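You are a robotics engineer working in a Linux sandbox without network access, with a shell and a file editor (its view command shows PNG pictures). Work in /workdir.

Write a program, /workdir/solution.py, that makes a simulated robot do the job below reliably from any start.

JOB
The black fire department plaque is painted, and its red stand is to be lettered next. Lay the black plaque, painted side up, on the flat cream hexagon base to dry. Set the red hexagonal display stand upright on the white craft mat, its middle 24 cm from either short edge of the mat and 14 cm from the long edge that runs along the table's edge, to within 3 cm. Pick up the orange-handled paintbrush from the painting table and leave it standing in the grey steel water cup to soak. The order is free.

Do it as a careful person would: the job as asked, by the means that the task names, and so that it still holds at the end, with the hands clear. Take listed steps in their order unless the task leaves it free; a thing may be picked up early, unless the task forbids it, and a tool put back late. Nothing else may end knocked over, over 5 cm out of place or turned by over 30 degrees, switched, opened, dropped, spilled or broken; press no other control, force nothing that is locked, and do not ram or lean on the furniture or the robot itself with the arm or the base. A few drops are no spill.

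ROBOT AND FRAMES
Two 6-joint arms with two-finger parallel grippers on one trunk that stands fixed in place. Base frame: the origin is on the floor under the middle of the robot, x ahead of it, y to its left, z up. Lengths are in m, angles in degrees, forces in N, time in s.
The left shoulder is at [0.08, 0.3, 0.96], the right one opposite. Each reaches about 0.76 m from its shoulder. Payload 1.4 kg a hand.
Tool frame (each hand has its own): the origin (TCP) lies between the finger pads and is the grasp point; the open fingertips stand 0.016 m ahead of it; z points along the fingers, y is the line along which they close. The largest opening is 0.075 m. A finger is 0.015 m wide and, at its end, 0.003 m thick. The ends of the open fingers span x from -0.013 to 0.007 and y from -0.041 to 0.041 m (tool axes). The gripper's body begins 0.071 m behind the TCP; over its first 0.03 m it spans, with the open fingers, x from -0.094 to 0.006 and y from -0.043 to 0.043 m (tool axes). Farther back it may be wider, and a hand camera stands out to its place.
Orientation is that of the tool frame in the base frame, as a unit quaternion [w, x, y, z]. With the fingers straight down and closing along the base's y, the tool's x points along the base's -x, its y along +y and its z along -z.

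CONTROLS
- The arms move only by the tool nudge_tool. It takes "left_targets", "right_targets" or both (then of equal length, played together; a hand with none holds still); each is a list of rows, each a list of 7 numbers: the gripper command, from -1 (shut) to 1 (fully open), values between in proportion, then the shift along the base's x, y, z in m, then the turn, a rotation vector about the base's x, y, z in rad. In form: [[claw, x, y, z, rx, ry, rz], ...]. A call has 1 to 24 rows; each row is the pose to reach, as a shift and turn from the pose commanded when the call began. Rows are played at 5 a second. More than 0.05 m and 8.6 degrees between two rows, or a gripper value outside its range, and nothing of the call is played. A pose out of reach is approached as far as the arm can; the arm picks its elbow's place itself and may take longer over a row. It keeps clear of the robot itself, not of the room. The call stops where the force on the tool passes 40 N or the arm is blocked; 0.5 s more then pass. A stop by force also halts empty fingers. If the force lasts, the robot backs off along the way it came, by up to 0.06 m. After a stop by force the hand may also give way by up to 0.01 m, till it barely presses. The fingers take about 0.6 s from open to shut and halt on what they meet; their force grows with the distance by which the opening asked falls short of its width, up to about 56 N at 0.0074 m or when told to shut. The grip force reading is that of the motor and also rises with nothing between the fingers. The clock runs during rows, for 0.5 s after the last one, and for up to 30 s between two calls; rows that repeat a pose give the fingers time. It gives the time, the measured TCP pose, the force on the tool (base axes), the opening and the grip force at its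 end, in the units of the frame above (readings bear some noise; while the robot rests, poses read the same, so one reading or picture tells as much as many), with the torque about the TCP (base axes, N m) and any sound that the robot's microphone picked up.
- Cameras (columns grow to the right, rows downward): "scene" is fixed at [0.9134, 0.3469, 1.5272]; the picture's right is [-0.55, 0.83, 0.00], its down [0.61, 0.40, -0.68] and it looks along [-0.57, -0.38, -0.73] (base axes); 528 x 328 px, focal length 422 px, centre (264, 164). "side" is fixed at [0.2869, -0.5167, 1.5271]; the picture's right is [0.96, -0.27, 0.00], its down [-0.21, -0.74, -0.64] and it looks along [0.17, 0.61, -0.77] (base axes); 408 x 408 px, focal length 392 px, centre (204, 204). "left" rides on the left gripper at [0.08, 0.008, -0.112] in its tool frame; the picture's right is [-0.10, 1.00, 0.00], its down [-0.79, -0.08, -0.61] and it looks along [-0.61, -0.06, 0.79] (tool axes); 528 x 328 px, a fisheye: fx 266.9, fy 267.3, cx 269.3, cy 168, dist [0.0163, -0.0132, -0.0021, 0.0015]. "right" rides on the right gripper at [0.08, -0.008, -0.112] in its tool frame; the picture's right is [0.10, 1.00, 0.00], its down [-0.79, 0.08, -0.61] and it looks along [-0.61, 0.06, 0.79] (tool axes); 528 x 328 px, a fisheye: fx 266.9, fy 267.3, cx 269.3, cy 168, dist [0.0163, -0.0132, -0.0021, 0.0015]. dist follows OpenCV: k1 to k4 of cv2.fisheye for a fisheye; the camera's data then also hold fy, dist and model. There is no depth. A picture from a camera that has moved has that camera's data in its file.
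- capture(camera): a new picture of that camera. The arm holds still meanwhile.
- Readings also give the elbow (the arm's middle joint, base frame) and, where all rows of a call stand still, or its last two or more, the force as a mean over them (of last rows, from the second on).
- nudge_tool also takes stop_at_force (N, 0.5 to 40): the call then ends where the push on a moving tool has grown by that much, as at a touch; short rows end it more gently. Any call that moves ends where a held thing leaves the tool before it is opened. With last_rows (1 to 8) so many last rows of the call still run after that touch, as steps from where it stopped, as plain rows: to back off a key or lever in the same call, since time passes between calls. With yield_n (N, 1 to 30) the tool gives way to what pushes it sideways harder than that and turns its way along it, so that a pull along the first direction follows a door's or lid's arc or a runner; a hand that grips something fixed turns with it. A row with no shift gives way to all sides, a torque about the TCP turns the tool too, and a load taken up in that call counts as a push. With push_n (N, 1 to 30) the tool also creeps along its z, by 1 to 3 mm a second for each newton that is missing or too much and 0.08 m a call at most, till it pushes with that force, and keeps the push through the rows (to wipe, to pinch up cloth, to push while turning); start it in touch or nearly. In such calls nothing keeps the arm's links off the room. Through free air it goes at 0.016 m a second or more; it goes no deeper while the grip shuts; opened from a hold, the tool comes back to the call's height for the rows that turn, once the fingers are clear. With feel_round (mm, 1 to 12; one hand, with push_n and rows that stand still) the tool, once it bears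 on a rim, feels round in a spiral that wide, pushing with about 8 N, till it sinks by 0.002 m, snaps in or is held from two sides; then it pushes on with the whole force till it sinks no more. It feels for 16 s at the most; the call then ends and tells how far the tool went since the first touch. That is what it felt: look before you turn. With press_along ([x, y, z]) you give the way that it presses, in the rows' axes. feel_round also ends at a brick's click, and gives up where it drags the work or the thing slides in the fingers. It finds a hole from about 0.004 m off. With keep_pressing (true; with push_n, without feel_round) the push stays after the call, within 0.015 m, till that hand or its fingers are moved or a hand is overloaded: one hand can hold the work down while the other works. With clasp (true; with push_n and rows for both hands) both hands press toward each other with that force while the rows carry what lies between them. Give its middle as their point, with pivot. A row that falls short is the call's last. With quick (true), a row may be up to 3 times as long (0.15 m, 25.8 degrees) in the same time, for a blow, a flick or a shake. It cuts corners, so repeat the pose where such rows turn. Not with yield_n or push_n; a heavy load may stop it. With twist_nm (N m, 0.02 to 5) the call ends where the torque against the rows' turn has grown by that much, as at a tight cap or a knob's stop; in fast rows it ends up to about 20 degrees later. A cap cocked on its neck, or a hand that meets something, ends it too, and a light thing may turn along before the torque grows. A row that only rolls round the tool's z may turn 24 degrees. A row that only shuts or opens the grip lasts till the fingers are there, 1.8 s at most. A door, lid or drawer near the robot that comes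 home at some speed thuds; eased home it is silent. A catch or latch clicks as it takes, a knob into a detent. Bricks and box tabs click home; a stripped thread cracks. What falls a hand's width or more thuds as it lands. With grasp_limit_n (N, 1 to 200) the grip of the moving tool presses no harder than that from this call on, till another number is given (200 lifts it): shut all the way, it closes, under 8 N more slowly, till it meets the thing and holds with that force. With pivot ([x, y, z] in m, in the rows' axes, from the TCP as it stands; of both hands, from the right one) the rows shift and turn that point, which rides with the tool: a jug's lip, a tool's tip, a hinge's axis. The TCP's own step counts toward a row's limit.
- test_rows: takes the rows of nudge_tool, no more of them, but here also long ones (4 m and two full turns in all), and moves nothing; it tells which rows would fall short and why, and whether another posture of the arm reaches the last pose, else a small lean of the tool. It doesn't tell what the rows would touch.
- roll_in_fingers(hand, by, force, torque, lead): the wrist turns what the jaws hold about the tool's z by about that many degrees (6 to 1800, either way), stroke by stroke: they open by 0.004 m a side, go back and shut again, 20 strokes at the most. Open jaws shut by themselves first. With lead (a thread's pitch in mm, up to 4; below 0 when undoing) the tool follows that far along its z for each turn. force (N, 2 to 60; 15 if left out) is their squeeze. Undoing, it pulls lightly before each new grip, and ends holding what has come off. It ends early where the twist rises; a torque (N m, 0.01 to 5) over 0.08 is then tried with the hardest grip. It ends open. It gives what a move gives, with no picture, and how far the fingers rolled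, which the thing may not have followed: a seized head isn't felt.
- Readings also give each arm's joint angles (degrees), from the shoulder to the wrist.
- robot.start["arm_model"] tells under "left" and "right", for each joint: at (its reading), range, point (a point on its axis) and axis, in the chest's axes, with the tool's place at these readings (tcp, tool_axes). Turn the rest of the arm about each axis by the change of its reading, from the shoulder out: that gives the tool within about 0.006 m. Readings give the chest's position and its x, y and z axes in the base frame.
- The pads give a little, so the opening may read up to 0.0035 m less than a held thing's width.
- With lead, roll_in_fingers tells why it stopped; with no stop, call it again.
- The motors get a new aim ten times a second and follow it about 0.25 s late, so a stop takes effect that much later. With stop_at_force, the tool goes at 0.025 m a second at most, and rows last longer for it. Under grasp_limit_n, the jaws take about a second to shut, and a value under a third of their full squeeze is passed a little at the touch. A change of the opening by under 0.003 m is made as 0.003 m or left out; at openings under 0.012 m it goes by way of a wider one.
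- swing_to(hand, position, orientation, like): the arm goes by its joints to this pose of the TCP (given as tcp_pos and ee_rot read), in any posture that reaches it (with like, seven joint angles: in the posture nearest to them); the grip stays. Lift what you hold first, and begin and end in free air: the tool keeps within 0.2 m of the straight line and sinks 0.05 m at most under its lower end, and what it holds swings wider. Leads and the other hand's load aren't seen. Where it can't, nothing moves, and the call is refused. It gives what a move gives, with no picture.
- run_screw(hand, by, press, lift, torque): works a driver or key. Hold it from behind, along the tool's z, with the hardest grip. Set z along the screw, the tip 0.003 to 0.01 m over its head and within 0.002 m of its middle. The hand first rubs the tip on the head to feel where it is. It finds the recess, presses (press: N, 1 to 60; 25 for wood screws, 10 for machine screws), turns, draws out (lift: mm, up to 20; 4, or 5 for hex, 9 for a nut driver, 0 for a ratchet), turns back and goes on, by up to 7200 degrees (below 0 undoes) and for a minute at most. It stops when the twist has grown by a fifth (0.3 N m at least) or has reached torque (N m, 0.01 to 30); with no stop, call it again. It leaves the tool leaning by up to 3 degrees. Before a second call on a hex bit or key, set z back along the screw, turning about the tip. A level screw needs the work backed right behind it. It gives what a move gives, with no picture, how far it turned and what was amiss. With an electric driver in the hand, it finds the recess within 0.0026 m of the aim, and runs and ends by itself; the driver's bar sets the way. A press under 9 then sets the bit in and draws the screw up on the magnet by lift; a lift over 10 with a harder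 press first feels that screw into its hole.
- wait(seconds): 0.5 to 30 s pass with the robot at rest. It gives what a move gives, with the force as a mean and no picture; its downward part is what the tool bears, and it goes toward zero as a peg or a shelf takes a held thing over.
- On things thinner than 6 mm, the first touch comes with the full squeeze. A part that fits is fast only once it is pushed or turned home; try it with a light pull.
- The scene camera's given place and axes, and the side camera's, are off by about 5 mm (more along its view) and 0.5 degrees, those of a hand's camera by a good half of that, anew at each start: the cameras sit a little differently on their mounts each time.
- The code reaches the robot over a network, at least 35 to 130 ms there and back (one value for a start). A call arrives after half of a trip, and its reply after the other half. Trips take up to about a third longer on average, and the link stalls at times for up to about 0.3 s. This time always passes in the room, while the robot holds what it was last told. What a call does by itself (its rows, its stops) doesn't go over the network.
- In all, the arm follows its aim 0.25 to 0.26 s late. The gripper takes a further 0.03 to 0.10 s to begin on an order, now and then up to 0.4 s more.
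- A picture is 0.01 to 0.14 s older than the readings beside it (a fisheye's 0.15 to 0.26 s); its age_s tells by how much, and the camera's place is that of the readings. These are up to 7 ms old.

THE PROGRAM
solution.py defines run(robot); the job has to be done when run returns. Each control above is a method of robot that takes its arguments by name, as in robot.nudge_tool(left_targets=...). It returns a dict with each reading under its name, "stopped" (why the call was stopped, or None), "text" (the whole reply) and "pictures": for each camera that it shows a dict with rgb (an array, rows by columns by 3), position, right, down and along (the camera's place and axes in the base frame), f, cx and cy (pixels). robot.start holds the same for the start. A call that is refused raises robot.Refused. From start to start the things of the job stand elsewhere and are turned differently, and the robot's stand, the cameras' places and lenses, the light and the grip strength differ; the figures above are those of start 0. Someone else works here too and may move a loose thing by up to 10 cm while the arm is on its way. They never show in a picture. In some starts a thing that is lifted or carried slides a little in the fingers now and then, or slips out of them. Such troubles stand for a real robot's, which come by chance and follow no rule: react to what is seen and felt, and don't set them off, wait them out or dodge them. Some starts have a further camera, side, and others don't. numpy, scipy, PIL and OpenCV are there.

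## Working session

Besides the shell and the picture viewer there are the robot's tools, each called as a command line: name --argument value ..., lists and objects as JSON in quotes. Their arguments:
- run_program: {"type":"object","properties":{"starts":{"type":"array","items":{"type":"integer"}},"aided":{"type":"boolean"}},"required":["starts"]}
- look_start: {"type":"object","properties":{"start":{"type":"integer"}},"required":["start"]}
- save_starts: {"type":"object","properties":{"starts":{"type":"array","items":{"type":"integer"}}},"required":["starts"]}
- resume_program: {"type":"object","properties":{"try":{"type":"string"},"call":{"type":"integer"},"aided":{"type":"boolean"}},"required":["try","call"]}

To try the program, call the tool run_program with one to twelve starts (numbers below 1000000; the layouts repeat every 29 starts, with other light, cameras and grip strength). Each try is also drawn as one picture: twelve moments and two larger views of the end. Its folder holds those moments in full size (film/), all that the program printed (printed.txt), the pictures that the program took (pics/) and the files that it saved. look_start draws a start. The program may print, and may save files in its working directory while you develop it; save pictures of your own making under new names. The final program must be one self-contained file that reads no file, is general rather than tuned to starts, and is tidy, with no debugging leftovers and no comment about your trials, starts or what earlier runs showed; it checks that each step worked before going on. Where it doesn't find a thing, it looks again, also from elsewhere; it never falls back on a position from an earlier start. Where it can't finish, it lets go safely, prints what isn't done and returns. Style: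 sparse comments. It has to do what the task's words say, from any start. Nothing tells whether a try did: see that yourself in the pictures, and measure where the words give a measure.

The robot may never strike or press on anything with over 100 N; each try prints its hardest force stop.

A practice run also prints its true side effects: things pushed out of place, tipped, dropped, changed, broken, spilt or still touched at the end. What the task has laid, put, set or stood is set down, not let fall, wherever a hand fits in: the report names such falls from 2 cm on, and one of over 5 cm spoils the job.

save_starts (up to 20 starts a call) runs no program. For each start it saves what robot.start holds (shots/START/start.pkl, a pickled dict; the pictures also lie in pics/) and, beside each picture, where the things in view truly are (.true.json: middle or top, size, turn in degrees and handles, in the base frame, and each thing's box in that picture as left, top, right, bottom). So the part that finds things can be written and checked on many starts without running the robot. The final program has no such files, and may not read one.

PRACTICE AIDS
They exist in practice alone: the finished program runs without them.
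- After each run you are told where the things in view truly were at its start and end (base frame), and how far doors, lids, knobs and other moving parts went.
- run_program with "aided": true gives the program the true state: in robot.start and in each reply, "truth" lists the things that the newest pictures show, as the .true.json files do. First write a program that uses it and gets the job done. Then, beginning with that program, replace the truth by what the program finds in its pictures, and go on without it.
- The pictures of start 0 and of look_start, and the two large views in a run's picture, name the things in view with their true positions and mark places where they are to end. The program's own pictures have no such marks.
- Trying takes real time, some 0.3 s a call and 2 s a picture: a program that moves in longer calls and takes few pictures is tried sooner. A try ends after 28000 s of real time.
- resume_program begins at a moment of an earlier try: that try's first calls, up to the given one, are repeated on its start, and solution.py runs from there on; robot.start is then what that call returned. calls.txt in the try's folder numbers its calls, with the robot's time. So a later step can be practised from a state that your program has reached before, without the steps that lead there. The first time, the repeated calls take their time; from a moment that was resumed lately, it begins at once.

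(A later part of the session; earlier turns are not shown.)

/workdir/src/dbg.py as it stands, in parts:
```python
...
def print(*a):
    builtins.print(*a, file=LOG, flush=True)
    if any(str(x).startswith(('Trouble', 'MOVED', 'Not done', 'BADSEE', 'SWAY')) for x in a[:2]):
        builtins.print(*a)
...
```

```bash
cd /workdir && sed -n 1,420p solution.py
```

```text
"""Lay the plaque on the hexagon base, set the stand on the mat and stand the brush in the cup.

Everything is measured in the frame of the craft mat: origin at its middle, x along its long
edges, y away from the table's edge, z up. The mat's print also calibrates cameras and arms.
"""
from collections import namedtuple
from functools import cached_property
from itertools import product

import cv2
import numpy as np
from scipy.spatial.transform import Rotation

UP = np.array([0.0, 0.0, 1.0])
DEG = np.pi / 180


# ---------------------------------------------------------------- geometry

def length(v):
    return np.linalg.norm(v, axis=-1)


def unit(v):
    v = np.asarray(v, float)
    return v / (length(v)[..., None] + 1e-12)


def along(amount, axis):
    return np.asarray(amount, float)[..., None] * np.asarray(axis, float)


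def level(angle):
    return along(np.cos(angle), [1, 0, 0]) + along(np.sin(angle), [0, 1, 0])


def wrap(angle, period=2 * np.pi):
    return (angle + period / 2) % period - period / 2


def rot(vector):
    vector = np.asarray(vector, float)
    angle = length(vector)[..., None, None]
    K = np.cross(np.eye(3), unit(vector)[..., None, :])
    return np.eye(3) + np.sin(angle) * K + (1 - np.cos(angle)) * K @ K


def rotvec(R):
    return Rotation.from_matrix(R.reshape(-1, 3, 3)).as_rotvec().reshape(R.shape[:-1])


def back(R):
    return np.swapaxes(R, -1, -2)


def turned(R, v):
    return (R @ np.asarray(v, float)[..., None])[..., 0]


def pose(R, p):
    T = np.zeros(np.broadcast_shapes(np.shape(R)[:-2], np.shape(p)[:-1]) + (4, 4))
    T[..., :3, :3], T[..., :3, 3], T[..., 3, 3] = R, p, 1
    return T


def flat_pose(place, z=0.0):
    """The pose of something that stands level at place = (x, y, turn)."""
    place = np.asarray(place, float)
    return pose(rot(along(place[..., 2], UP)), place * [1, 1, 0] + UP * z)


def place_of(T):
    return np.array([T[0, 3], T[1, 3], np.arctan2(T[1, 0], T[0, 0])])


def inv(T):
    R = back(T[..., :3, :3])
    return pose(R, -turned(R, T[..., :3, 3]))


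def apply(T, points):
    """All of the points (n, 3) under each of the poses."""
    return np.asarray(points, float) @ back(T[..., :3, :3]) + T[..., None, :3, 3]


def shifted(T, shift):
    return pose(T[..., :3, :3], T[..., :3, 3] + shift)


def nudged(T, step):
    return pose(rot(step[..., 3:]) @ T[..., :3, :3], T[..., :3, 3] + step[..., :3])


def step_between(A, B):
    """Shift and rotation vector that take pose A to pose B."""
    turn = rotvec(B[..., :3, :3] @ back(A[..., :3, :3]))
    return np.concatenate([B[..., :3, 3] - A[..., :3, 3], turn], -1)


def apart(A, B):
    """How far two poses differ, a turn counting as the shift of a point 6 cm out."""
    step = step_between(A, B)
    return np.maximum(length(step[..., :3]), 0.06 * length(step[..., 3:]))


def downward(heading, lean):
    """Tool axes with the fingers down and leaning toward heading, the way the camera faces."""
    return rot(along(heading, UP)) @ rot(along(lean, [0, -1, 0])) @ np.diag([-1.0, 1.0, -1.0])


def grid(*axes):
    return [a.ravel() for a in np.meshgrid(*axes, indexing="ij")]


def rectangle(a, b):
    return np.array([[a, -b], [a, b], [-a, b], [-a, -b]]) / 2


def polygon(radius, n):
    return level(np.arange(n) * 2 * np.pi / n)[:, :2] * radius


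def outline(corners, step, z=0.0):
    """Points along a counter-clockwise polygon, as (point, outward normal) pairs."""
    out = []
    for a, b in zip(corners, np.roll(corners, -1, 0)):
        n, d = max(1, round(length(b - a) / step)), unit(b - a)
        out += [[[*(a + (b - a) * (k + 0.5) / n), z], [d[1], -d[0], 0]] for k in range(n)]
    return np.array(out)


class Chain:
    """Forward and closed-form inverse kinematics of one arm, from the robot's own model."""

    def __init__(self, model, chest):
        used = length(np.array(model["axis"])) > 0.5
        self.q0 = np.radians(model["at"])[used]
        self.limits = np.radians(model["range"])[used]
        self.axes = A = unit(np.array(model["axis"])[used])
        self.points = P = np.array(model["point"])[used] + chest
        axes = Rotation.from_matrix(np.array(model["tool_axes"]).T).as_matrix()
        self.home = pose(axes, np.array(model["tcp"]) + chest)
        wrist = P[5] + A[5] * np.dot(P[4] - P[5], A[5])
        self.wrist_in_tool = apply(inv(self.home), [wrist])[0]
        self.ahead = unit(np.cross(A[1], UP))
        self.links = self.in_plane(np.diff([*P[:4], wrist], axis=0))

    def in_plane(self, v):
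        return v @ self.ahead + 1j * v[..., 2]

    def frames(self, q):
        T, out = np.eye(4), []
        for k, (axis, point) in enumerate(zip(self.axes, self.points)):
            R = rot(along(q[..., k] - self.q0[k], axis))
            T = T @ pose(R, point - R @ point)
            out.append(T)
        return out

    def forward(self, q):
        return self.frames(q)[-1] @ self.home

    def inverse(self, T):
        """Joint angles with the elbow up; a pose that is too far gives a stretched elbow."""
        A, (shoulder, upper, fore, last) = self.axes, self.links
        w = T[..., :3, :3] @ self.wrist_in_tool + T[..., :3, 3] - self.points[0]
        swing = np.arctan2(w[..., 1], w[..., 0]) - np.arctan2(self.ahead[1], self.ahead[0])
        unswing = rot(along(-swing, UP))
        turn = unswing @ T[..., :3, :3] @ self.home[:3, :3].T
        bend_axis = np.cross(A[1], turn @ A[5]) * np.sign(np.cross(A[1], A[5]) @ A[4])
        pitch = np.angle(self.in_plane(bend_axis) / self.in_plane(A[4]))
        goal = self.in_plane(turned(unswing, w)) - shoulder - last * np.exp(1j * pitch)
        cosine = (abs(goal) ** 2 + abs(upper) ** 2 - abs(fore) ** 2) / (2 * abs(goal) * abs(upper))
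        elbow = abs(upper) * np.exp(1j * (np.angle(goal) + np.arccos(np.clip(cosine, -1, 1))))
        a, b = np.angle(elbow / upper), np.angle((goal - elbow) / fore)
        rest = rot(along(pitch, A[1])) @ turn
        bend = np.arctan2(np.cross(A[5], rest @ A[5]) @ A[4], rest @ A[5] @ A[5])
        side = turned(rot(along(-bend, A[4])), rest @ A[4])
        roll = np.arctan2(np.cross(A[4], side) @ A[5], side @ A[4])
        q = self.q0 + np.stack([swing * A[0][2], -a, a - b, b - pitch, bend, roll], -1)
        middle = self.limits.mean(1)
        return middle + wrap(q - middle)

    def slack(self, q):
        """Least distance (rad) of any joint from its limit or from a singular posture."""
        low, high = self.limits.T.copy()
        low[2] = self.q0[2] + np.angle(self.links[2] / self.links[1]) + 20 * DEG
        low[4], high[4] = low[4] + 10 * DEG, high[4] - 10 * DEG
        return np.minimum(q - low, high - q).min(-1)


# ---------------------------------------------------------------- pictures

def sample(image, pixels, outside=0.0):
    """Bilinear lookup of an image at an array of pixels."""
    flat = np.asarray(pixels, np.float32).reshape(-1, 2)
    n = len(flat)
    flat = np.concatenate([flat, np.zeros((1024 - n % 1024, 2), np.float32)]).reshape(-1, 1024, 2)
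    out = cv2.remap(image, flat, None, cv2.INTER_LINEAR, borderValue=outside).reshape((-1,) + image.shape[2:])
    return out[:n].reshape(np.shape(pixels)[:-1] + image.shape[2:])


def blur(image, sigma):
    return cv2.GaussianBlur(image, (0, 0), sigma)


def gradient(image):
    return np.stack([cv2.Sobel(image, cv2.CV_32F, 1, 0), cv2.Sobel(image, cv2.CV_32F, 0, 1)], -1) / 8


def softened(slope, floor):
    """Slopes scaled so that every clear edge counts about the same."""
    return slope / (length(slope)[..., None] + np.float32(floor))


class View:
    """A picture with its lens and the camera's pose T."""

    def __init__(self, picture):
        self.rgb = np.asarray(picture["rgb"], np.float32)
        self.f = np.array([picture["f"], picture.get("fy", picture["f"])])
        self.c = np.array([picture["cx"], picture["cy"]], float) - 0.5
        self.dist = np.asarray(picture["dist"], float) if picture.get("model") == "fisheye" else None
        axes = np.column_stack([picture["right"], picture["down"], picture["along"]])
        self.told = pose(Rotation.from_matrix(axes).as_matrix(), np.asarray(picture["position"], float))
        self.T = self.told
        self.free = np.ones(self.rgb.shape[:2], np.float32)
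        red = np.log(self.rgb[..., 0] + 25)
        self.fine, self.coarse = gradient(blur(red, 0.8)), gradient(blur(red, 1.5))

    @cached_property
    def tones(self):
        """Measures of colour, blank wherever something hides the table."""
        r, g, b = np.where(self.free[..., None] > 0, blur(self.rgb, 0.7), np.float32("nan")).transpose(2, 0, 1)
        return {"light": np.log(r + g + b + 30), "blue": np.log(b + 15),
                "warm": np.log((r + g + 30) / (2 * b + 30)), "red": (r - g) / (r + 25)}

    @cached_property
    def white(self):
        return np.nanpercentile(self.tones["light"], 97)

    def tone(self, name, points):
        return sample(self.tones[name], self.project(points), np.nan)

    @property
    def eye(self):
        return self.T[:3, 3]

    def bent(self, angle):
        a2, k = angle * angle, self.dist
        return angle * (1 + a2 * (k[0] + a2 * (k[1] + a2 * (k[2] + a2 * k[3]))))

    def project(self, points, T=None):
        T = self.T if T is None else T
        p = (np.asarray(points, float) - T[..., None, :3, 3]) @ T[..., :3, :3]
        if self.dist is None:
            scale = 1 / np.maximum(p[..., 2], 1e-3)
        else:
            r = np.hypot(p[..., 0], p[..., 1]) + 1e-12
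            scale = self.bent(np.minimum(np.arctan2(r, p[..., 2]), 1.6)) / r
        return np.clip(p[..., :2] * scale[..., None] * self.f + self.c, -9000, 9000)

    def hide(self, balls):
        balls = balls[(balls[:, :3] - self.eye) @ self.T[:3, 2] > 0.02]
        radii = 1.1 * self.f[0] * (balls[:, 3] + 0.002) / length(balls[:, :3] - self.eye)
        for (x, y), radius in zip(self.project(balls[:, :3]), radii):
            cv2.circle(self.free, (round(x), round(y)), round(radius), 0, -1)

    def edge_pixels(self, points, tangents, T=None):
        """Pixels of edge points, and the picture's directions across the edges."""
        p = self.project(points, T)
        t = unit(self.project(points + 1e-3 * tangents, T) - p)
        return p, np.stack([-t[..., 1], t[..., 0]], -1)


class Plan:
    """A raster over a level rectangle, to look at pictures from straight above."""

    def __init__(self, low, high, cell):
        self.cell = cell
        self.xy = np.stack(np.meshgrid(*(np.arange(a, b, cell) for a, b in zip(low, high))), -1)

    def points(self, z):
        return np.dstack([self.xy, np.full(self.xy.shape[:2], z)])

    def gather(self, slope, points, normals):
        """For a shape set on each cell, the mean slope along its normals."""
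        at = points[:, :2] / self.cell
        half = int(np.abs(at).max()) + 2
        kernel = np.zeros((2 * half + 1, 2 * half + 1, 2), np.float32)
        np.add.at(kernel, tuple((np.round(at).astype(int) + half).T[::-1]), normals[:, :2] / len(at))
        return sum(cv2.filter2D(slope[..., k], -1, kernel[..., k], borderType=cv2.BORDER_CONSTANT) for k in (0, 1))

    def peaks(self, scores, turns, count, spacing):
        """The best few places (x, y, turn) of a stack of score maps, one map for each turn."""
        best, which, found = np.max(scores, 0), np.argmax(scores, 0), []
        for _ in range(count):
            at = np.unravel_index(best.argmax(), best.shape)
            found.append(np.array([*self.xy[at], turns[which[at]]]))
            best[length(self.xy - self.xy[at]) < spacing] = -np.inf
        return found


# ---------------------------------------------------------------- the mat

TABLE_HEIGHTS = [0.76, 0.70, 0.82, 0.64, 0.88]
MAT_SIZE = (0.471, 0.329)
MAT_MATCHED = 220
MAT_FRAMES = [0.2021, 0.1529, 0.1008, 0.0516]
BADGE_MIDDLE, BADGE_RADII = np.array([0.1625, 0.0004]), np.array([0.0363, 0.0467])


def mat_edges(step):
    """The mat's border and print as points and tangents, with the brighter side on the right."""
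    flip = np.array([[1.0], [-1.0]])
    parts = [outline(rectangle(*MAT_SIZE), step) * flip]
    parts += [outline(rectangle(s, s), step) * flip ** k for k, s in enumerate(MAT_FRAMES)]
    parts.append(outline(polygon(BADGE_RADII, round(0.26 / step)) + BADGE_MIDDLE, step))
    points, normals = np.concatenate(parts).transpose(1, 0, 2)
    return np.array([points, np.cross(UP, normals)])


MAT_EDGES, MAT_EDGES_FEW = mat_edges(0.005), mat_edges(0.015)


def nearest_edges(slope, p, n, reach, floor):
    """Offset along each normal to the likeliest rising edge, and how clear that edge is (0 to 1)."""
    step = max(0.5, reach / 12)
    s = np.arange(-reach - step, reach + 1.01 * step, step)
    g = sample(slope, p[:, None] + s[:, None] * n[:, None])
    rise = (g * n[:, None]).sum(-1)
    rise = np.where(rise > 0.8 * length(g), rise, 0)
    a, b, c = rise[:, :-2], rise[:, 1:-1], rise[:, 2:]
    clear = np.where((b >= a) & (b > c), b / (b + floor), 0)
    k = (clear * np.exp(-0.7 * (s[1:-1] / reach) ** 2)).argmax(1)
    a, b, c, clear = (x[np.arange(len(p)), k] for x in (a, b, c, clear))
    return s[k + 1] + np.clip(0.5 * (a - c) / np.minimum(a - 2 * b + c, -1e-9), -1, 1) * step, clear


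def fit_camera(view, T, prior, belief, reaches, edges=MAT_EDGES):
    """Refine a camera pose on known edges; gives pose, matched edge points and information."""
    points = edges[0]
    for reach in reaches:
        p, n = view.edge_pixels(*edges, T)
        off, clear = nearest_edges(view.coarse if reach > 4 else view.fine, p, n, reach, 0.012)
        clear = clear * sample(view.free, p)
        J = ((view.project(points, nudged(T, np.eye(6) * 1e-4)) - p) * n).sum(-1).T / 1e-4
        pull, step, scale = belief @ step_between(T, prior), np.zeros(6), max(0.6, reach / 3)
        for _ in range(4):
            w = (clear / (1 + ((off - J @ step) / scale) ** 2) / (2 * scale)) ** 2
            information = J.T @ (J * w[:, None])
            step = np.linalg.solve(information + belief, J.T @ (w * off) + pull)
        T = nudged(T, step)
    return T, (clear * np.exp(-0.5 * ((off - J @ step) / 0.8) ** 2)).sum(), information


def belief_of(shift, turn):
    return np.diag([shift ** -2] * 3 + [turn ** -2] * 3)


def search_camera(view, guess):
    """Fit a camera whose pose is known only to several degrees."""
    slope = blur(softened(view.fine, 0.02) * view.free[..., None], 3)
    a = np.arange(-10, 10.1, 1.25) * DEG
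    tried = nudged(guess, np.pad(np.column_stack(grid(a, a, a[::2])), ((0, 0), (3, 0))))
    normals = view.edge_pixels(*MAT_EDGES_FEW, guess)[1]
    scores = (sample(slope, view.project(MAT_EDGES_FEW[0], tried)) * normals).sum((1, 2))
    fits = [fit_camera(view, T, guess, belief_of(0.03, 0.1), [9, 7, 5, 3, 2, 2])
            for T in tried[np.argsort(-scores)[:10]]]
    return max(fits, key=lambda fit: fit[1])


def find_mat(view, z):
    """From one fixed camera: the mat's pose in the base frame, the camera's over it, and the matched points."""
    plan = Plan((-0.2, -0.8), (1.2, 0.8), 0.005)
    from_above = sample(blur(np.log(view.rgb[..., 0] + 25), 0.8), view.project(plan.points(z), view.told))
    slope, turns = blur(softened(gradient(from_above), 0.04), 1.0), np.arange(0, 360, 3) * DEG
    shape = np.array([MAT_EDGES[0], np.cross(MAT_EDGES[1], UP)])
    scores = [plan.gather(slope, *(shape @ rot(UP * turn).T)) for turn in turns]
    fits = []
    for place in plan.peaks(scores, turns, 3, 0.03):
        for flip in (0, np.pi):
            guess = inv(flat_pose(place + [0, 0, flip], z)) @ view.told
            fits.append(fit_camera(view, guess, guess, belief_of(0.03, 1 * DEG), [5, 4, 3, 2, 2]))
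    T, matched, _ = max(fits, key=lambda fit: fit[1])
    mat = view.told @ inv(T)
    return flat_pose(place_of(mat), mat[2, 3]), T, matched


# ---------------------------------------------------------------- room for the hand

OPEN = 0.075
FINGER_END = np.array([[-0.006, 0.0, 0.016], [0.005, 0.0, 0.016]])
BEAM = ([-0.15, -0.46, -0.17], [0.16, 0.46, -0.10])

# Boxes that the hand stays out of: whatever stands beside the mat, bottles behind it, the wall.
KEEP_OUT = np.array([[[0.212, 0, -1], [0.6, 1, 0.056]], [[0.26, -0.022, -1], [0.6, 1, 0.068]],
                     [[-1, -0.165, -1], [-0.235, 1, 0.065]], [[-1, 0.180, -1], [0.6, 1, 0.095]],
                     [[-1, 0.198, -1], [0.6, 1, 0.155]], [[0.6, -2, -1], [2, 2, 2]]])
LOW_THINGS = [0, 0, 2, 0.1]
NO_LOAD = np.zeros((0, 4))

# The end of the mat where the palette lies; level loads are carried round it.
PALETTE_SIDE = ([-1, -1, -1], [-0.11, 0.068, 0.012])


def hand_balls(opening):
    """Balls (x, y, z, radius) that fill the fingers, the gripper's body and its camera."""
    o = opening / 2
    finger = [[0, o + 0.002, 0.010, 0.005], [-0.004, o + 0.003, -0.005, 0.008],
              [-0.006, o + 0.005, -0.025, 0.011], [-0.022, o + 0.005, -0.030, 0.011],
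              [-0.008, o + 0.008, -0.055, 0.014], [-0.035, o + 0.008, -0.055, 0.014],
              [-0.060, o + 0.008, -0.065, 0.014], [-0.080, o + 0.008, -0.075, 0.014]]
    rail = [[x, y, -0.087, 0.017] for x in (-0.012, -0.044, -0.078) for y in (-0.034, 0, 0.034)]
    rest = [[-0.044, 0, -0.125, 0.034], [-0.044, 0, -0.166, 0.036], [0.085, 0, -0.117, 0.021],
            [0.05, 0, -0.117, 0.008], [0.015, 0, -0.117, 0.008]]
    return np.array(finger + list(np.array(finger) * [1, -1, 1, 1]) + rail + rest)


def finger_edges():
    """The outline of the open fingers as the hand's camera sees it: points and tangents."""
```

```bash
cd /workdir && python3 - <<'E'
from PIL import Image, ImageDraw
import glob
ss=[101,146,147,148,156,157,158,159,162,164,173]
ims=[]
for s in ss:
    f=sorted(glob.glob(f'runs/026_start{s}/film/11_*.png'))[0]
    im=Image.open(f).convert('RGB'); print(s, im.size)
    w=480; im=im.resize((w,int(im.height*w/im.width)))
    ImageDraw.Draw(im).text((5,5),str(s),fill=(255,0,0))
    ims.append(im)
h=max(i.height for i in ims)
M=Image.new('RGB',(480*4,h*3))
for k,i in enumerate(ims): M.paste(i,((k%4)*480,(k//4)*h))
M.save('/tmp/end026.png'); print(M.size)
E
for s in 101 162; do echo == $s; grep -n -i -B6 -A3 "left the tool" runs/026_start$s/calls.txt | cut -c1-220; done; head -c 1500 runs/026_start162/calls.txt
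```

```text
101 (640, 400)
146 (640, 400)
147 (640, 400)
148 (640, 400)
156 (640, 400)
157 (640, 400)
158 (640, 400)
159 (640, 400)
162 (640, 400)
164 (640, 400)
173 (640, 400)
(1920, 900)
== 101
== 162
1 1.6 s nudge_tool
2 3.2 s nudge_tool
3 3.3 s capture
4 3.4 s capture
5 8.0 s nudge_tool
6 8.1 s capture
7 10.1 s nudge_tool
8 10.2 s capture
9 12.9 s nudge_tool
10 13.0 s capture
11 15.1 s nudge_tool
12 15.2 s capture
13 17.5 s nudge_tool
14 21.2 s nudge_tool
15 21.3 s capture
16 23.3 s nudge_tool
17 23.4 s capture
18 26.1 s nudge_tool
19 26.2 s capture
20 28.4 s nudge_tool
21 28.6 s capture
22 31.9 s nudge_tool
23 32.0 s capture
24 32.2 s capture
25 41.0 s nudge_tool
26 41.1 s capture
27 41.3 s capture
28 41.5 s capture
29 44.4 s nudge_tool
30 44.5 s capture
31 44.7 s capture
32 44.8 s capture
33 47.7 s nudge_tool
34 47.9 s capture
35 49.4 s nudge_tool
36 49.6 s capture
37 50.9 s nudge_tool
38 52.2 s nudge_tool
39 53.2 s nudge_tool
40 54.2 s nudge_tool
41 55.3 s nudge_tool
42 56.3 s nudge_tool
43 56.4 s capture
44 58.5 s nudge_tool
45 60.6 s nudge_tool
46 63.9 s nudge_tool
47 64.0 s capture
48 67.7 s nudge_tool
49 67.8 s capture
50 68.0 s capture
51 68.1 s capture
52 72.1 s nudge_tool
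53 73.5 s nudge_tool
54 74.5 s nudge_tool
55 75.7 s nudge_tool
56 76.9 s nudge_tool
57 78.0 s nudge_tool
58 79.0 s nudge_tool
59 80.2 s nudge_tool
60 81.6 s nudge_tool
61 83.0 s nudge_tool
62 84.7 s nudge_tool
63 87.5 s nudge_tool
64 87.6 s capture
65 87.8 s capture
66 87.9 s capture
67 91.0 s nudge_tool
68 91.1 s capture
69 91.2 s capture
70 91.5 s capture
71 95.1 s nudge_tool
72 98.2 s nudge_tool
73 98.3 s capture
74 98.5 s capture
75 98.6 s capture
76 101.4 s nudge_tool
77 101.5 s capture
7
```

View /tmp/end026.png

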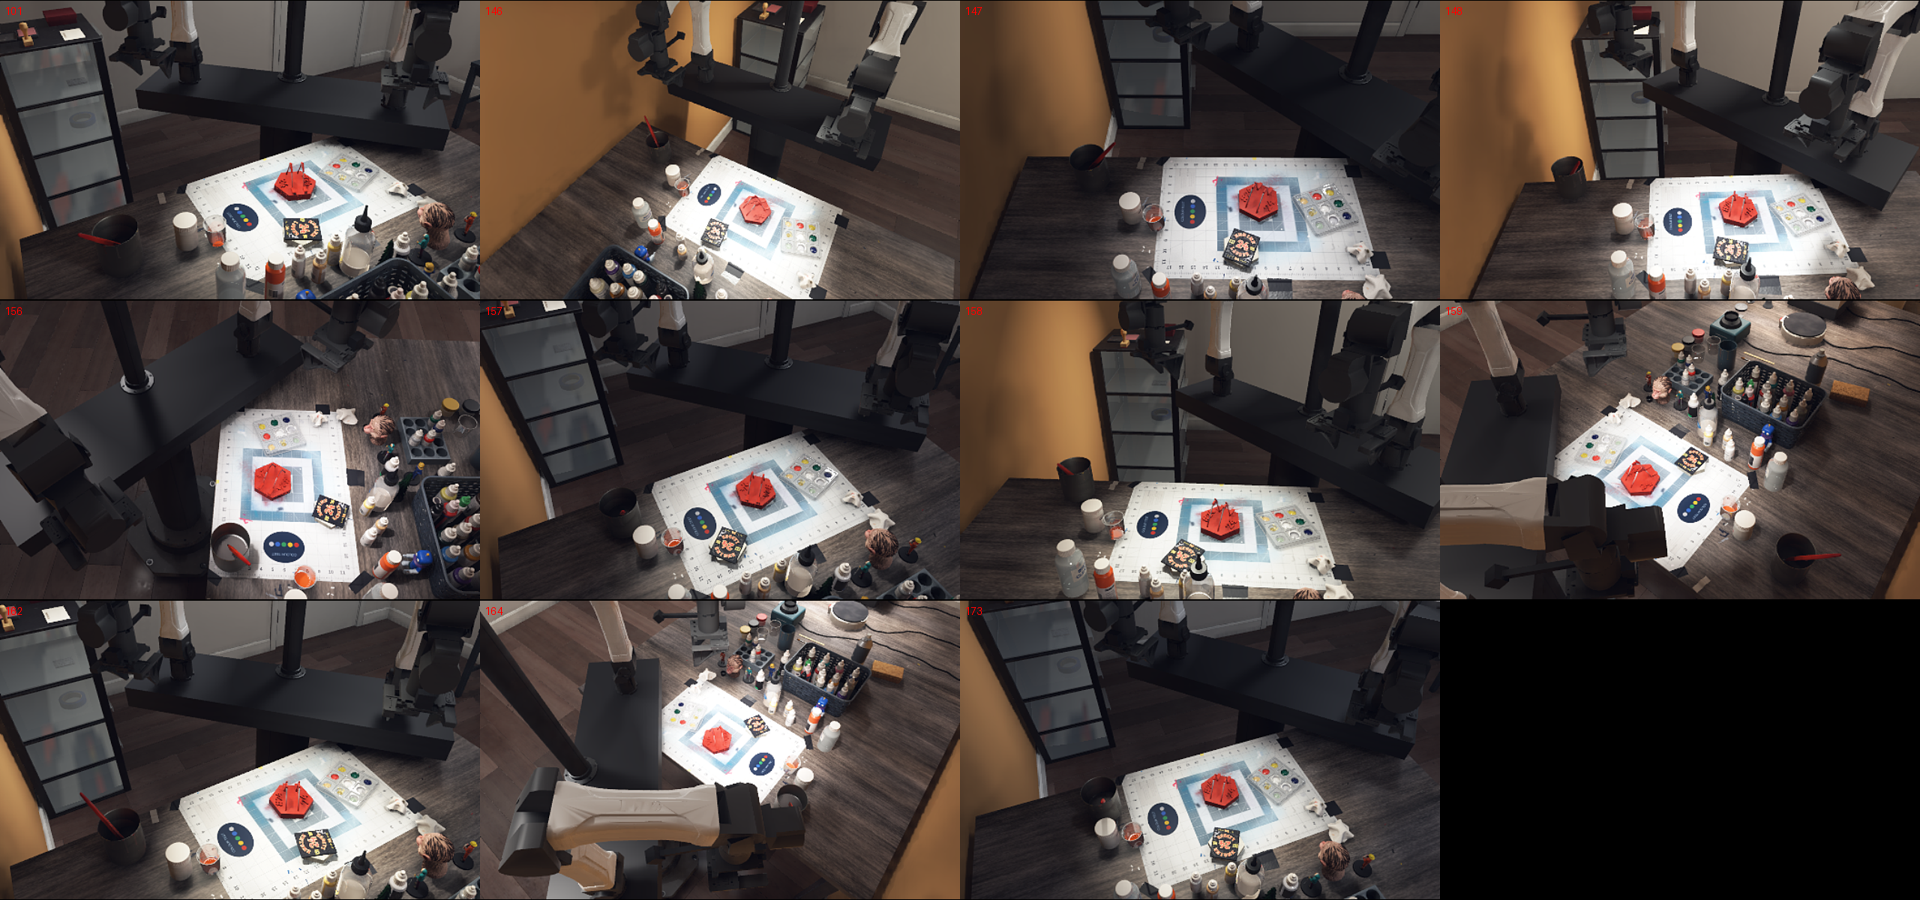

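View /workdir/runs/026_start162/film.png

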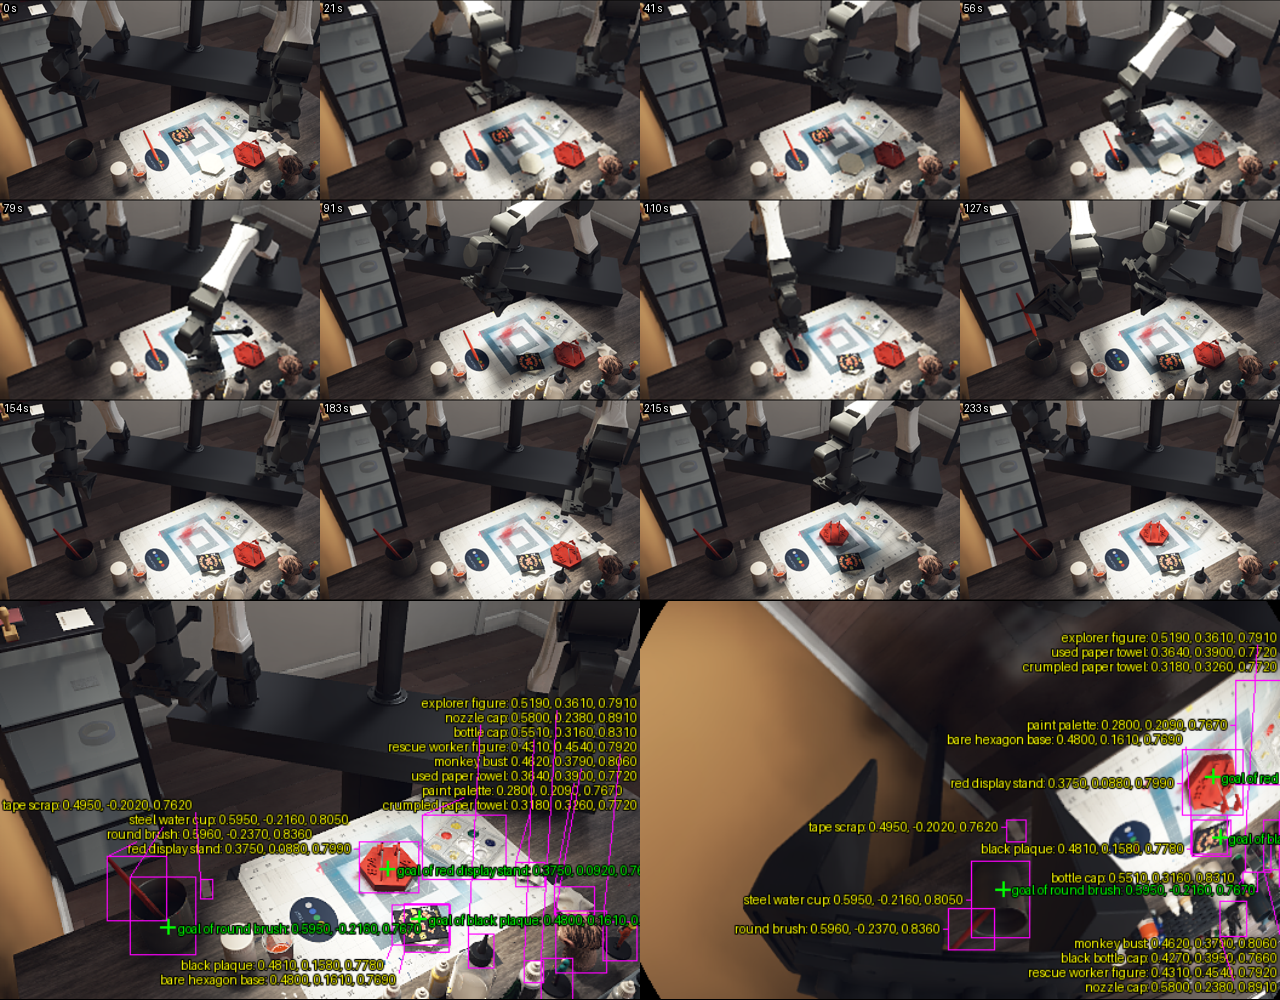

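View /workdir/runs/026_start101/film.png

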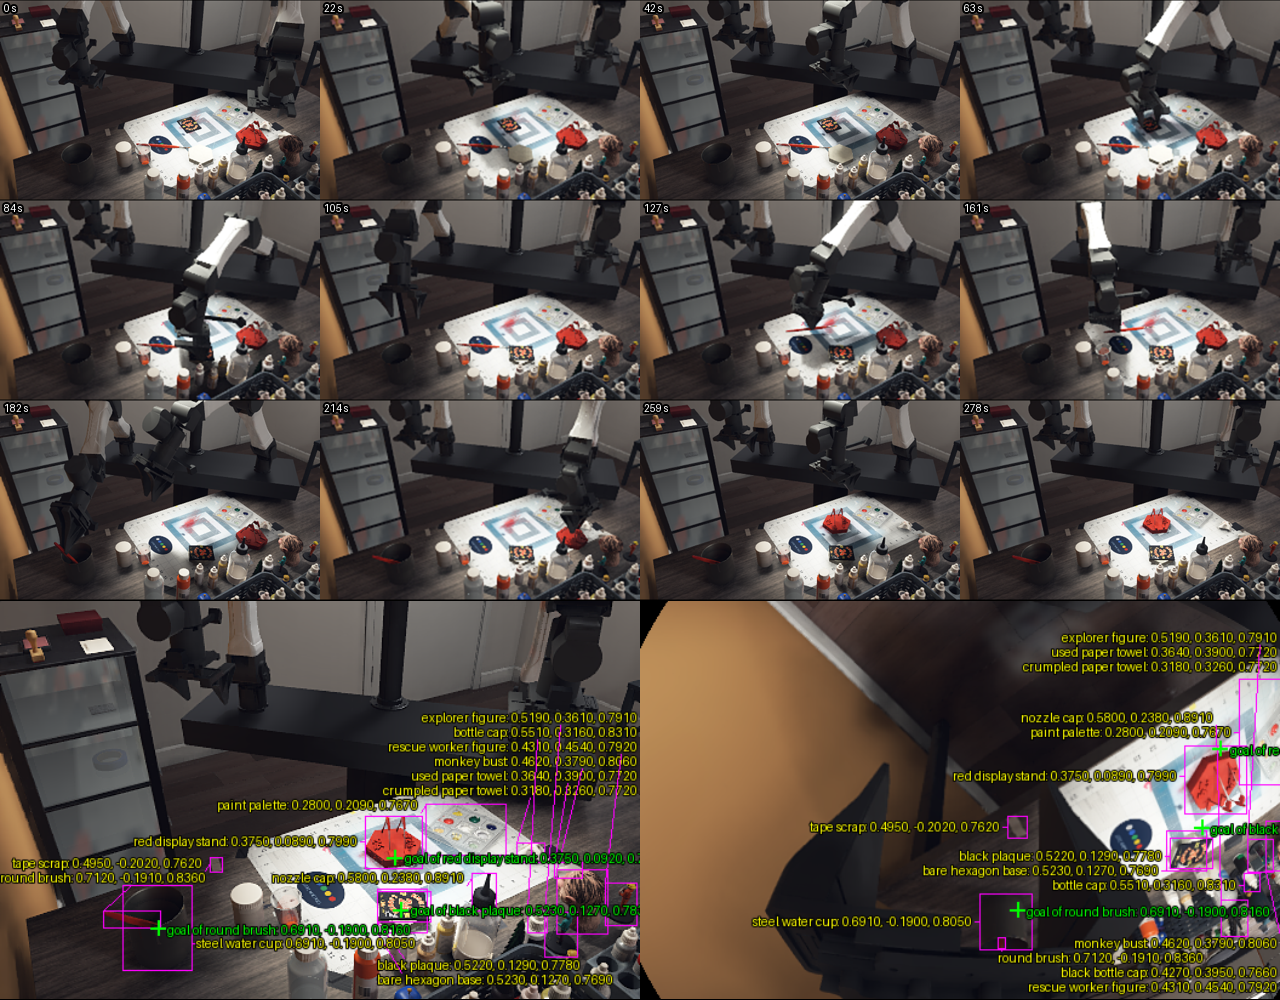

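View /workdir/runs/026_start164/film.png

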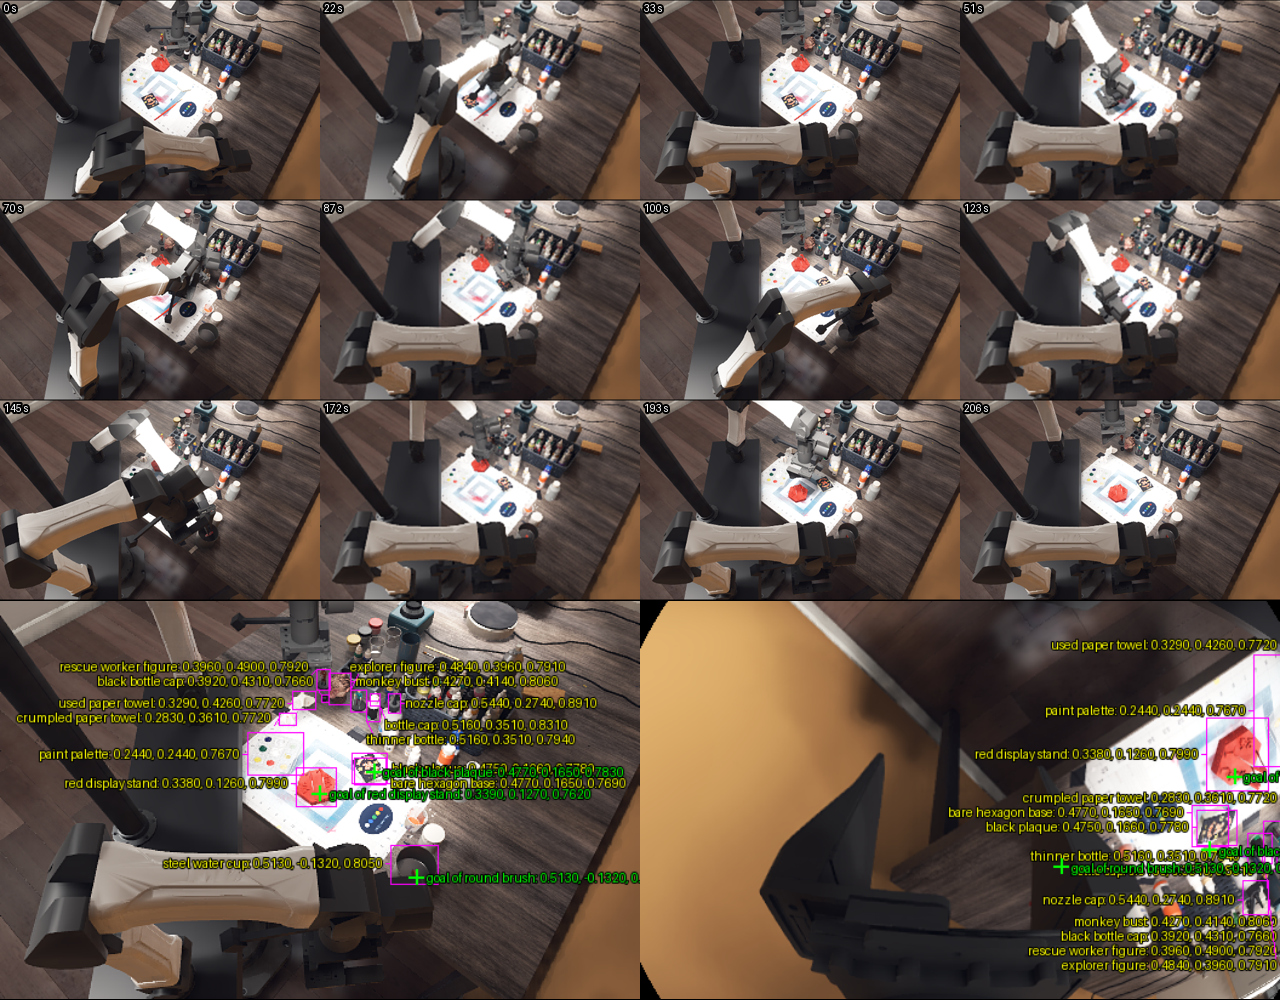

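```bash
cd /workdir && ls runs/026_start164/pics | grep png | tail -45 | tr '\n' ' '; echo; grep -n "" runs/026_start164/calls.txt | awk '$2>135 && $2<170' | cut -d: -f2 | tr '\n' ';'; echo; echo; for s in 162 101; do echo == $s; ls runs/026_start$s/pics | grep png | tail -60 | tr '\n' ' '; echo; awk '$2>150' runs/026_start$s/calls.txt | sed 's/ s nudge_tool/n/; s/ s capture/c/' | tr '\n' ';'; echo; done
```

```text
051_left.png 056_left.png 059_right.png 060_scene.png 061_side.png 077_left.png 078_scene.png 079_side.png 081_left.png 082_scene.png 083_side.png 087_right.png 088_scene.png 089_side.png 094_left.png 096_left.png 103_left.png 111_right.png 112_scene.png 113_side.png 124_right.png 125_scene.png 126_side.png 134_left.png 135_scene.png 136_side.png 138_left.png 139_scene.png 140_side.png 142_left.png 144_left.png 148_left.png 153_left.png 167_left.png 168_scene.png 169_side.png 171_left.png 172_scene.png 173_side.png 175_left.png 176_scene.png 177_side.png 179_left.png 180_scene.png 181_side.png 
97 136.2 s nudge_tool;98 137.8 s nudge_tool;99 138.8 s nudge_tool;100 140.0 s nudge_tool;101 141.2 s nudge_tool;102 142.3 s nudge_tool;103 143.3 s nudge_tool;104 144.3 s nudge_tool;105 144.4 s capture;106 144.6 s capture;107 144.7 s capture;108 147.2 s nudge_tool;109 148.7 s nudge_tool;110 150.1 s nudge_tool;111 152.1 s nudge_tool;112 153.7 s nudge_tool;113 156.5 s nudge_tool;114 156.7 s capture;115 156.8 s capture;116 157.0 s capture;117 161.0 s nudge_tool;118 161.1 s capture;119 161.3 s capture;120 161.4 s capture;121 164.4 s nudge_tool;122 164.5 s capture;123 166.0 s nudge_tool;124 166.1 s capture;125 167.2 s nudge_tool;126 168.2 s nudge_tool;127 169.2 s nudge_tool;128 169.4 s capture;

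== 162
028_side.png 031_left.png 032_scene.png 033_side.png 035_left.png 036_scene.png 037_side.png 039_left.png 041_left.png 050_left.png 055_left.png 057_right.png 058_scene.png 059_side.png 075_left.png 076_scene.png 077_side.png 079_left.png 080_scene.png 081_side.png 085_right.png 086_scene.png 087_side.png 089_right.png 091_right.png 100_right.png 108_left.png 109_scene.png 110_side.png 120_left.png 121_scene.png 122_side.png 130_right.png 131_scene.png 132_side.png 135_left.png 136_scene.png 137_side.png 139_left.png 141_left.png 146_left.png 154_left.png 155_scene.png 156_side.png 158_left.png 160_left.png 164_left.png 169_left.png 182_left.png 183_scene.png 184_side.png 186_left.png 187_scene.png 188_side.png 191_right.png 192_scene.png 193_side.png 195_right.png 196_scene.png 197_side.png 
111 153.3n;112 153.5c;113 153.6c;114 153.8c;115 156.9n;116 158.9n;117 159.0c;118 159.2c;119 159.3c;120 162.8n;121 162.9c;122 164.7n;123 164.8c;124 166.1n;125 167.1n;126 168.1n;127 168.2c;128 171.8n;129 173.5n;130 176.4n;131 178.0 s wait;132 179.2n;133 182.3n;134 182.4c;135 182.6c;136 182.7c;137 186.2n;138 186.3c;139 187.8n;140 187.9c;141 189.1n;142 190.1n;143 191.1n;144 191.2c;145 194.3n;146 196.0n;147 199.4n;148 199.5c;149 200.9n;150 201.9n;151 203.1n;152 204.2n;153 205.2n;154 206.2n;155 207.6n;156 209.0n;157 210.5n;158 212.1n;159 215.1n;160 215.3c;161 215.4c;162 215.5c;163 217.9n;164 218.0c;165 218.2c;166 218.3c;167 221.6n;168 224.5n;169 224.6c;170 224.7c;171 224.9c;172 228.5n;173 228.7c;174 228.8c;175 229.0c;176 232.9n;
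== 101
033_side.png 035_left.png 036_scene.png 037_side.png 040_left.png 042_left.png 050_left.png 056_left.png 058_right.png 059_scene.png 060_side.png 076_left.png 077_scene.png 078_side.png 080_left.png 081_scene.png 082_side.png 086_right.png 087_scene.png 088_side.png 092_left.png 094_left.png 101_left.png 120_right.png 122_right.png 130_right.png 138_left.png 139_scene.png 140_side.png 149_left.png 150_scene.png 151_side.png 159_right.png 160_scene.png 161_side.png 164_left.png 165_scene.png 166_side.png 168_left.png 170_left.png 174_left.png 182_left.png 183_scene.png 184_side.png 186_left.png 188_left.png 192_left.png 197_left.png 210_left.png 211_scene.png 212_side.png 214_left.png 215_scene.png 216_side.png 219_right.png 220_scene.png 221_side.png 223_right.png 224_scene.png 225_side.png 
105 151.1n;106 152.1n;107 153.3n;108 154.3n;109 155.4n;110 156.4n;111 156.5c;112 159.3n;113 160.9n;114 166.4n;115 168.2n;116 172.2n;117 172.4c;118 172.5c;119 172.6c;120 174.1n;121 176.1n;122 177.7n;123 178.7n;124 180.0n;125 181.0n;126 182.0n;127 182.1c;128 182.3c;129 182.4c;130 186.6n;131 188.0n;132 189.4n;133 191.4n;134 193.1n;135 195.7n;136 195.8c;137 196.0c;138 196.2c;139 199.9n;140 201.9n;141 202.0c;142 202.2c;143 202.3c;144 206.1n;145 206.2c;146 207.7n;147 207.8c;148 208.9n;149 210.0n;150 211.0n;151 211.1c;152 214.2n;153 215.9n;154 218.6n;155 220.2 s wait;156 221.4n;157 224.5n;158 224.6c;159 224.8c;160 224.9c;161 228.3n;162 228.4c;163 230.1n;164 230.2c;165 231.5n;166 232.6n;167 233.6n;168 233.7c;169 236.8n;170 238.5n;171 241.9n;172 242.0c;173 243.3n;174 244.3n;175 245.6n;176 246.6n;177 247.6n;178 248.6n;179 250.3n;180 251.7n;181 253.2n;182 254.8n;183 258.2n;184 258.4c;185 258.5c;186 258.7c;187 261.0n;188 261.1c;189 261.3c;190 261.4c;191 265.2n;192 268.8n;193 268.9c;194 269.1c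;195 269.2c;196 273.4n;197 273.5c;198 273.6c;199 273.8c;200 277.9n;
```

```bash
cd /workdir && python3 - <<'E'
from PIL import Image, ImageDraw
L=[(164,'111_right'),(164,'124_right'),(164,'125_scene'),(162,'146_left'),(162,'154_left'),(162,'164_left'),(101,'174_left'),(101,'182_left'),(101,'192_left')]
M=Image.new('RGB',(528*3,328*3))
for k,(s,n) in enumerate(L):
    im=Image.open(f'runs/026_start{s}/pics/{n}.png').convert('RGB').resize((528,328))
    ImageDraw.Draw(im).text((5,5),f'{s} {n}',fill=(0,255,0))
    M.paste(im,((k%3)*528,(k//3)*328))
M.save('/tmp/chk026.png')
E
grep -n "#" solution.py | grep -v "# ---" | cut -c1-170; grep -n -E "open\(|truth|pickle|imwrite|\.save\(|print\(" solution.py
```

```text
395:# Boxes that the hand stays out of: whatever stands beside the mat, bottles behind it, the wall.
402:# The end of the mat where the palette lies; level loads are carried round it.
454:    # Joint offsets, the mat's shift and turn, the camera's shift and turn on its mount.
788:# Points on top of the low things, on which a dropped plaque may come to lie.
944:# How a thing is recognised: its cues, the turn after which its outline repeats, the search's step in turn,
945:# cues for its way round, the score that counts as seen, and a bonus for being where it was.
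1050:# Poses to put a thing at, a cost for each, the height of the way in, and what stands about there.
1181:# First looks of each hand: target, turn aside, and whether the fingers are to show against the mat.
1199:            print(f"Trouble: {trouble}")
1563:                print(f"Not done: {task}")
```

View /tmp/chk026.png

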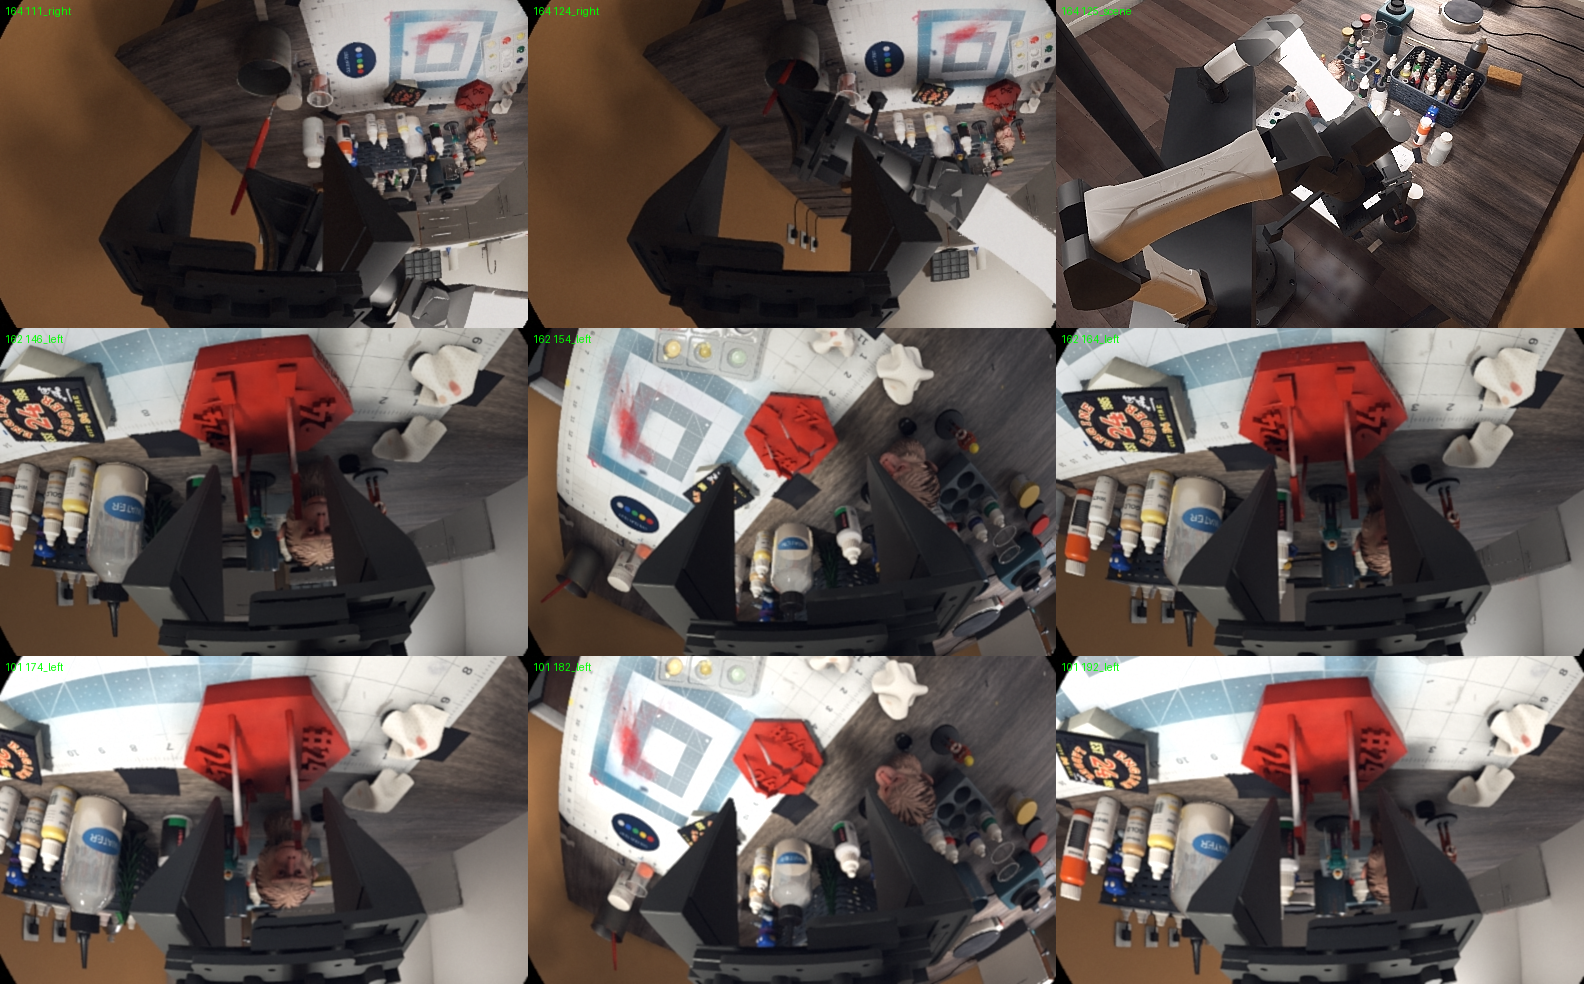

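```bash
cd /workdir && python3 - <<'E'
from PIL import Image, ImageDraw
L=['134_left','136_side','175_left','177_side','179_left','181_side']
M=Image.new('RGB',(528*3,408*2))
for k,n in enumerate(L):
    im=Image.open(f'runs/026_start164/pics/{n}.png').convert('RGB')
    im=im.point(lambda v:int(255*(v/255)**0.7))
    ImageDraw.Draw(im).text((5,5),n,fill=(0,255,0))
    M.paste(im,((k//2)*528,(k%2)*408))
M.save('/tmp/chk164.png')
E
```

```text
(no output)
```

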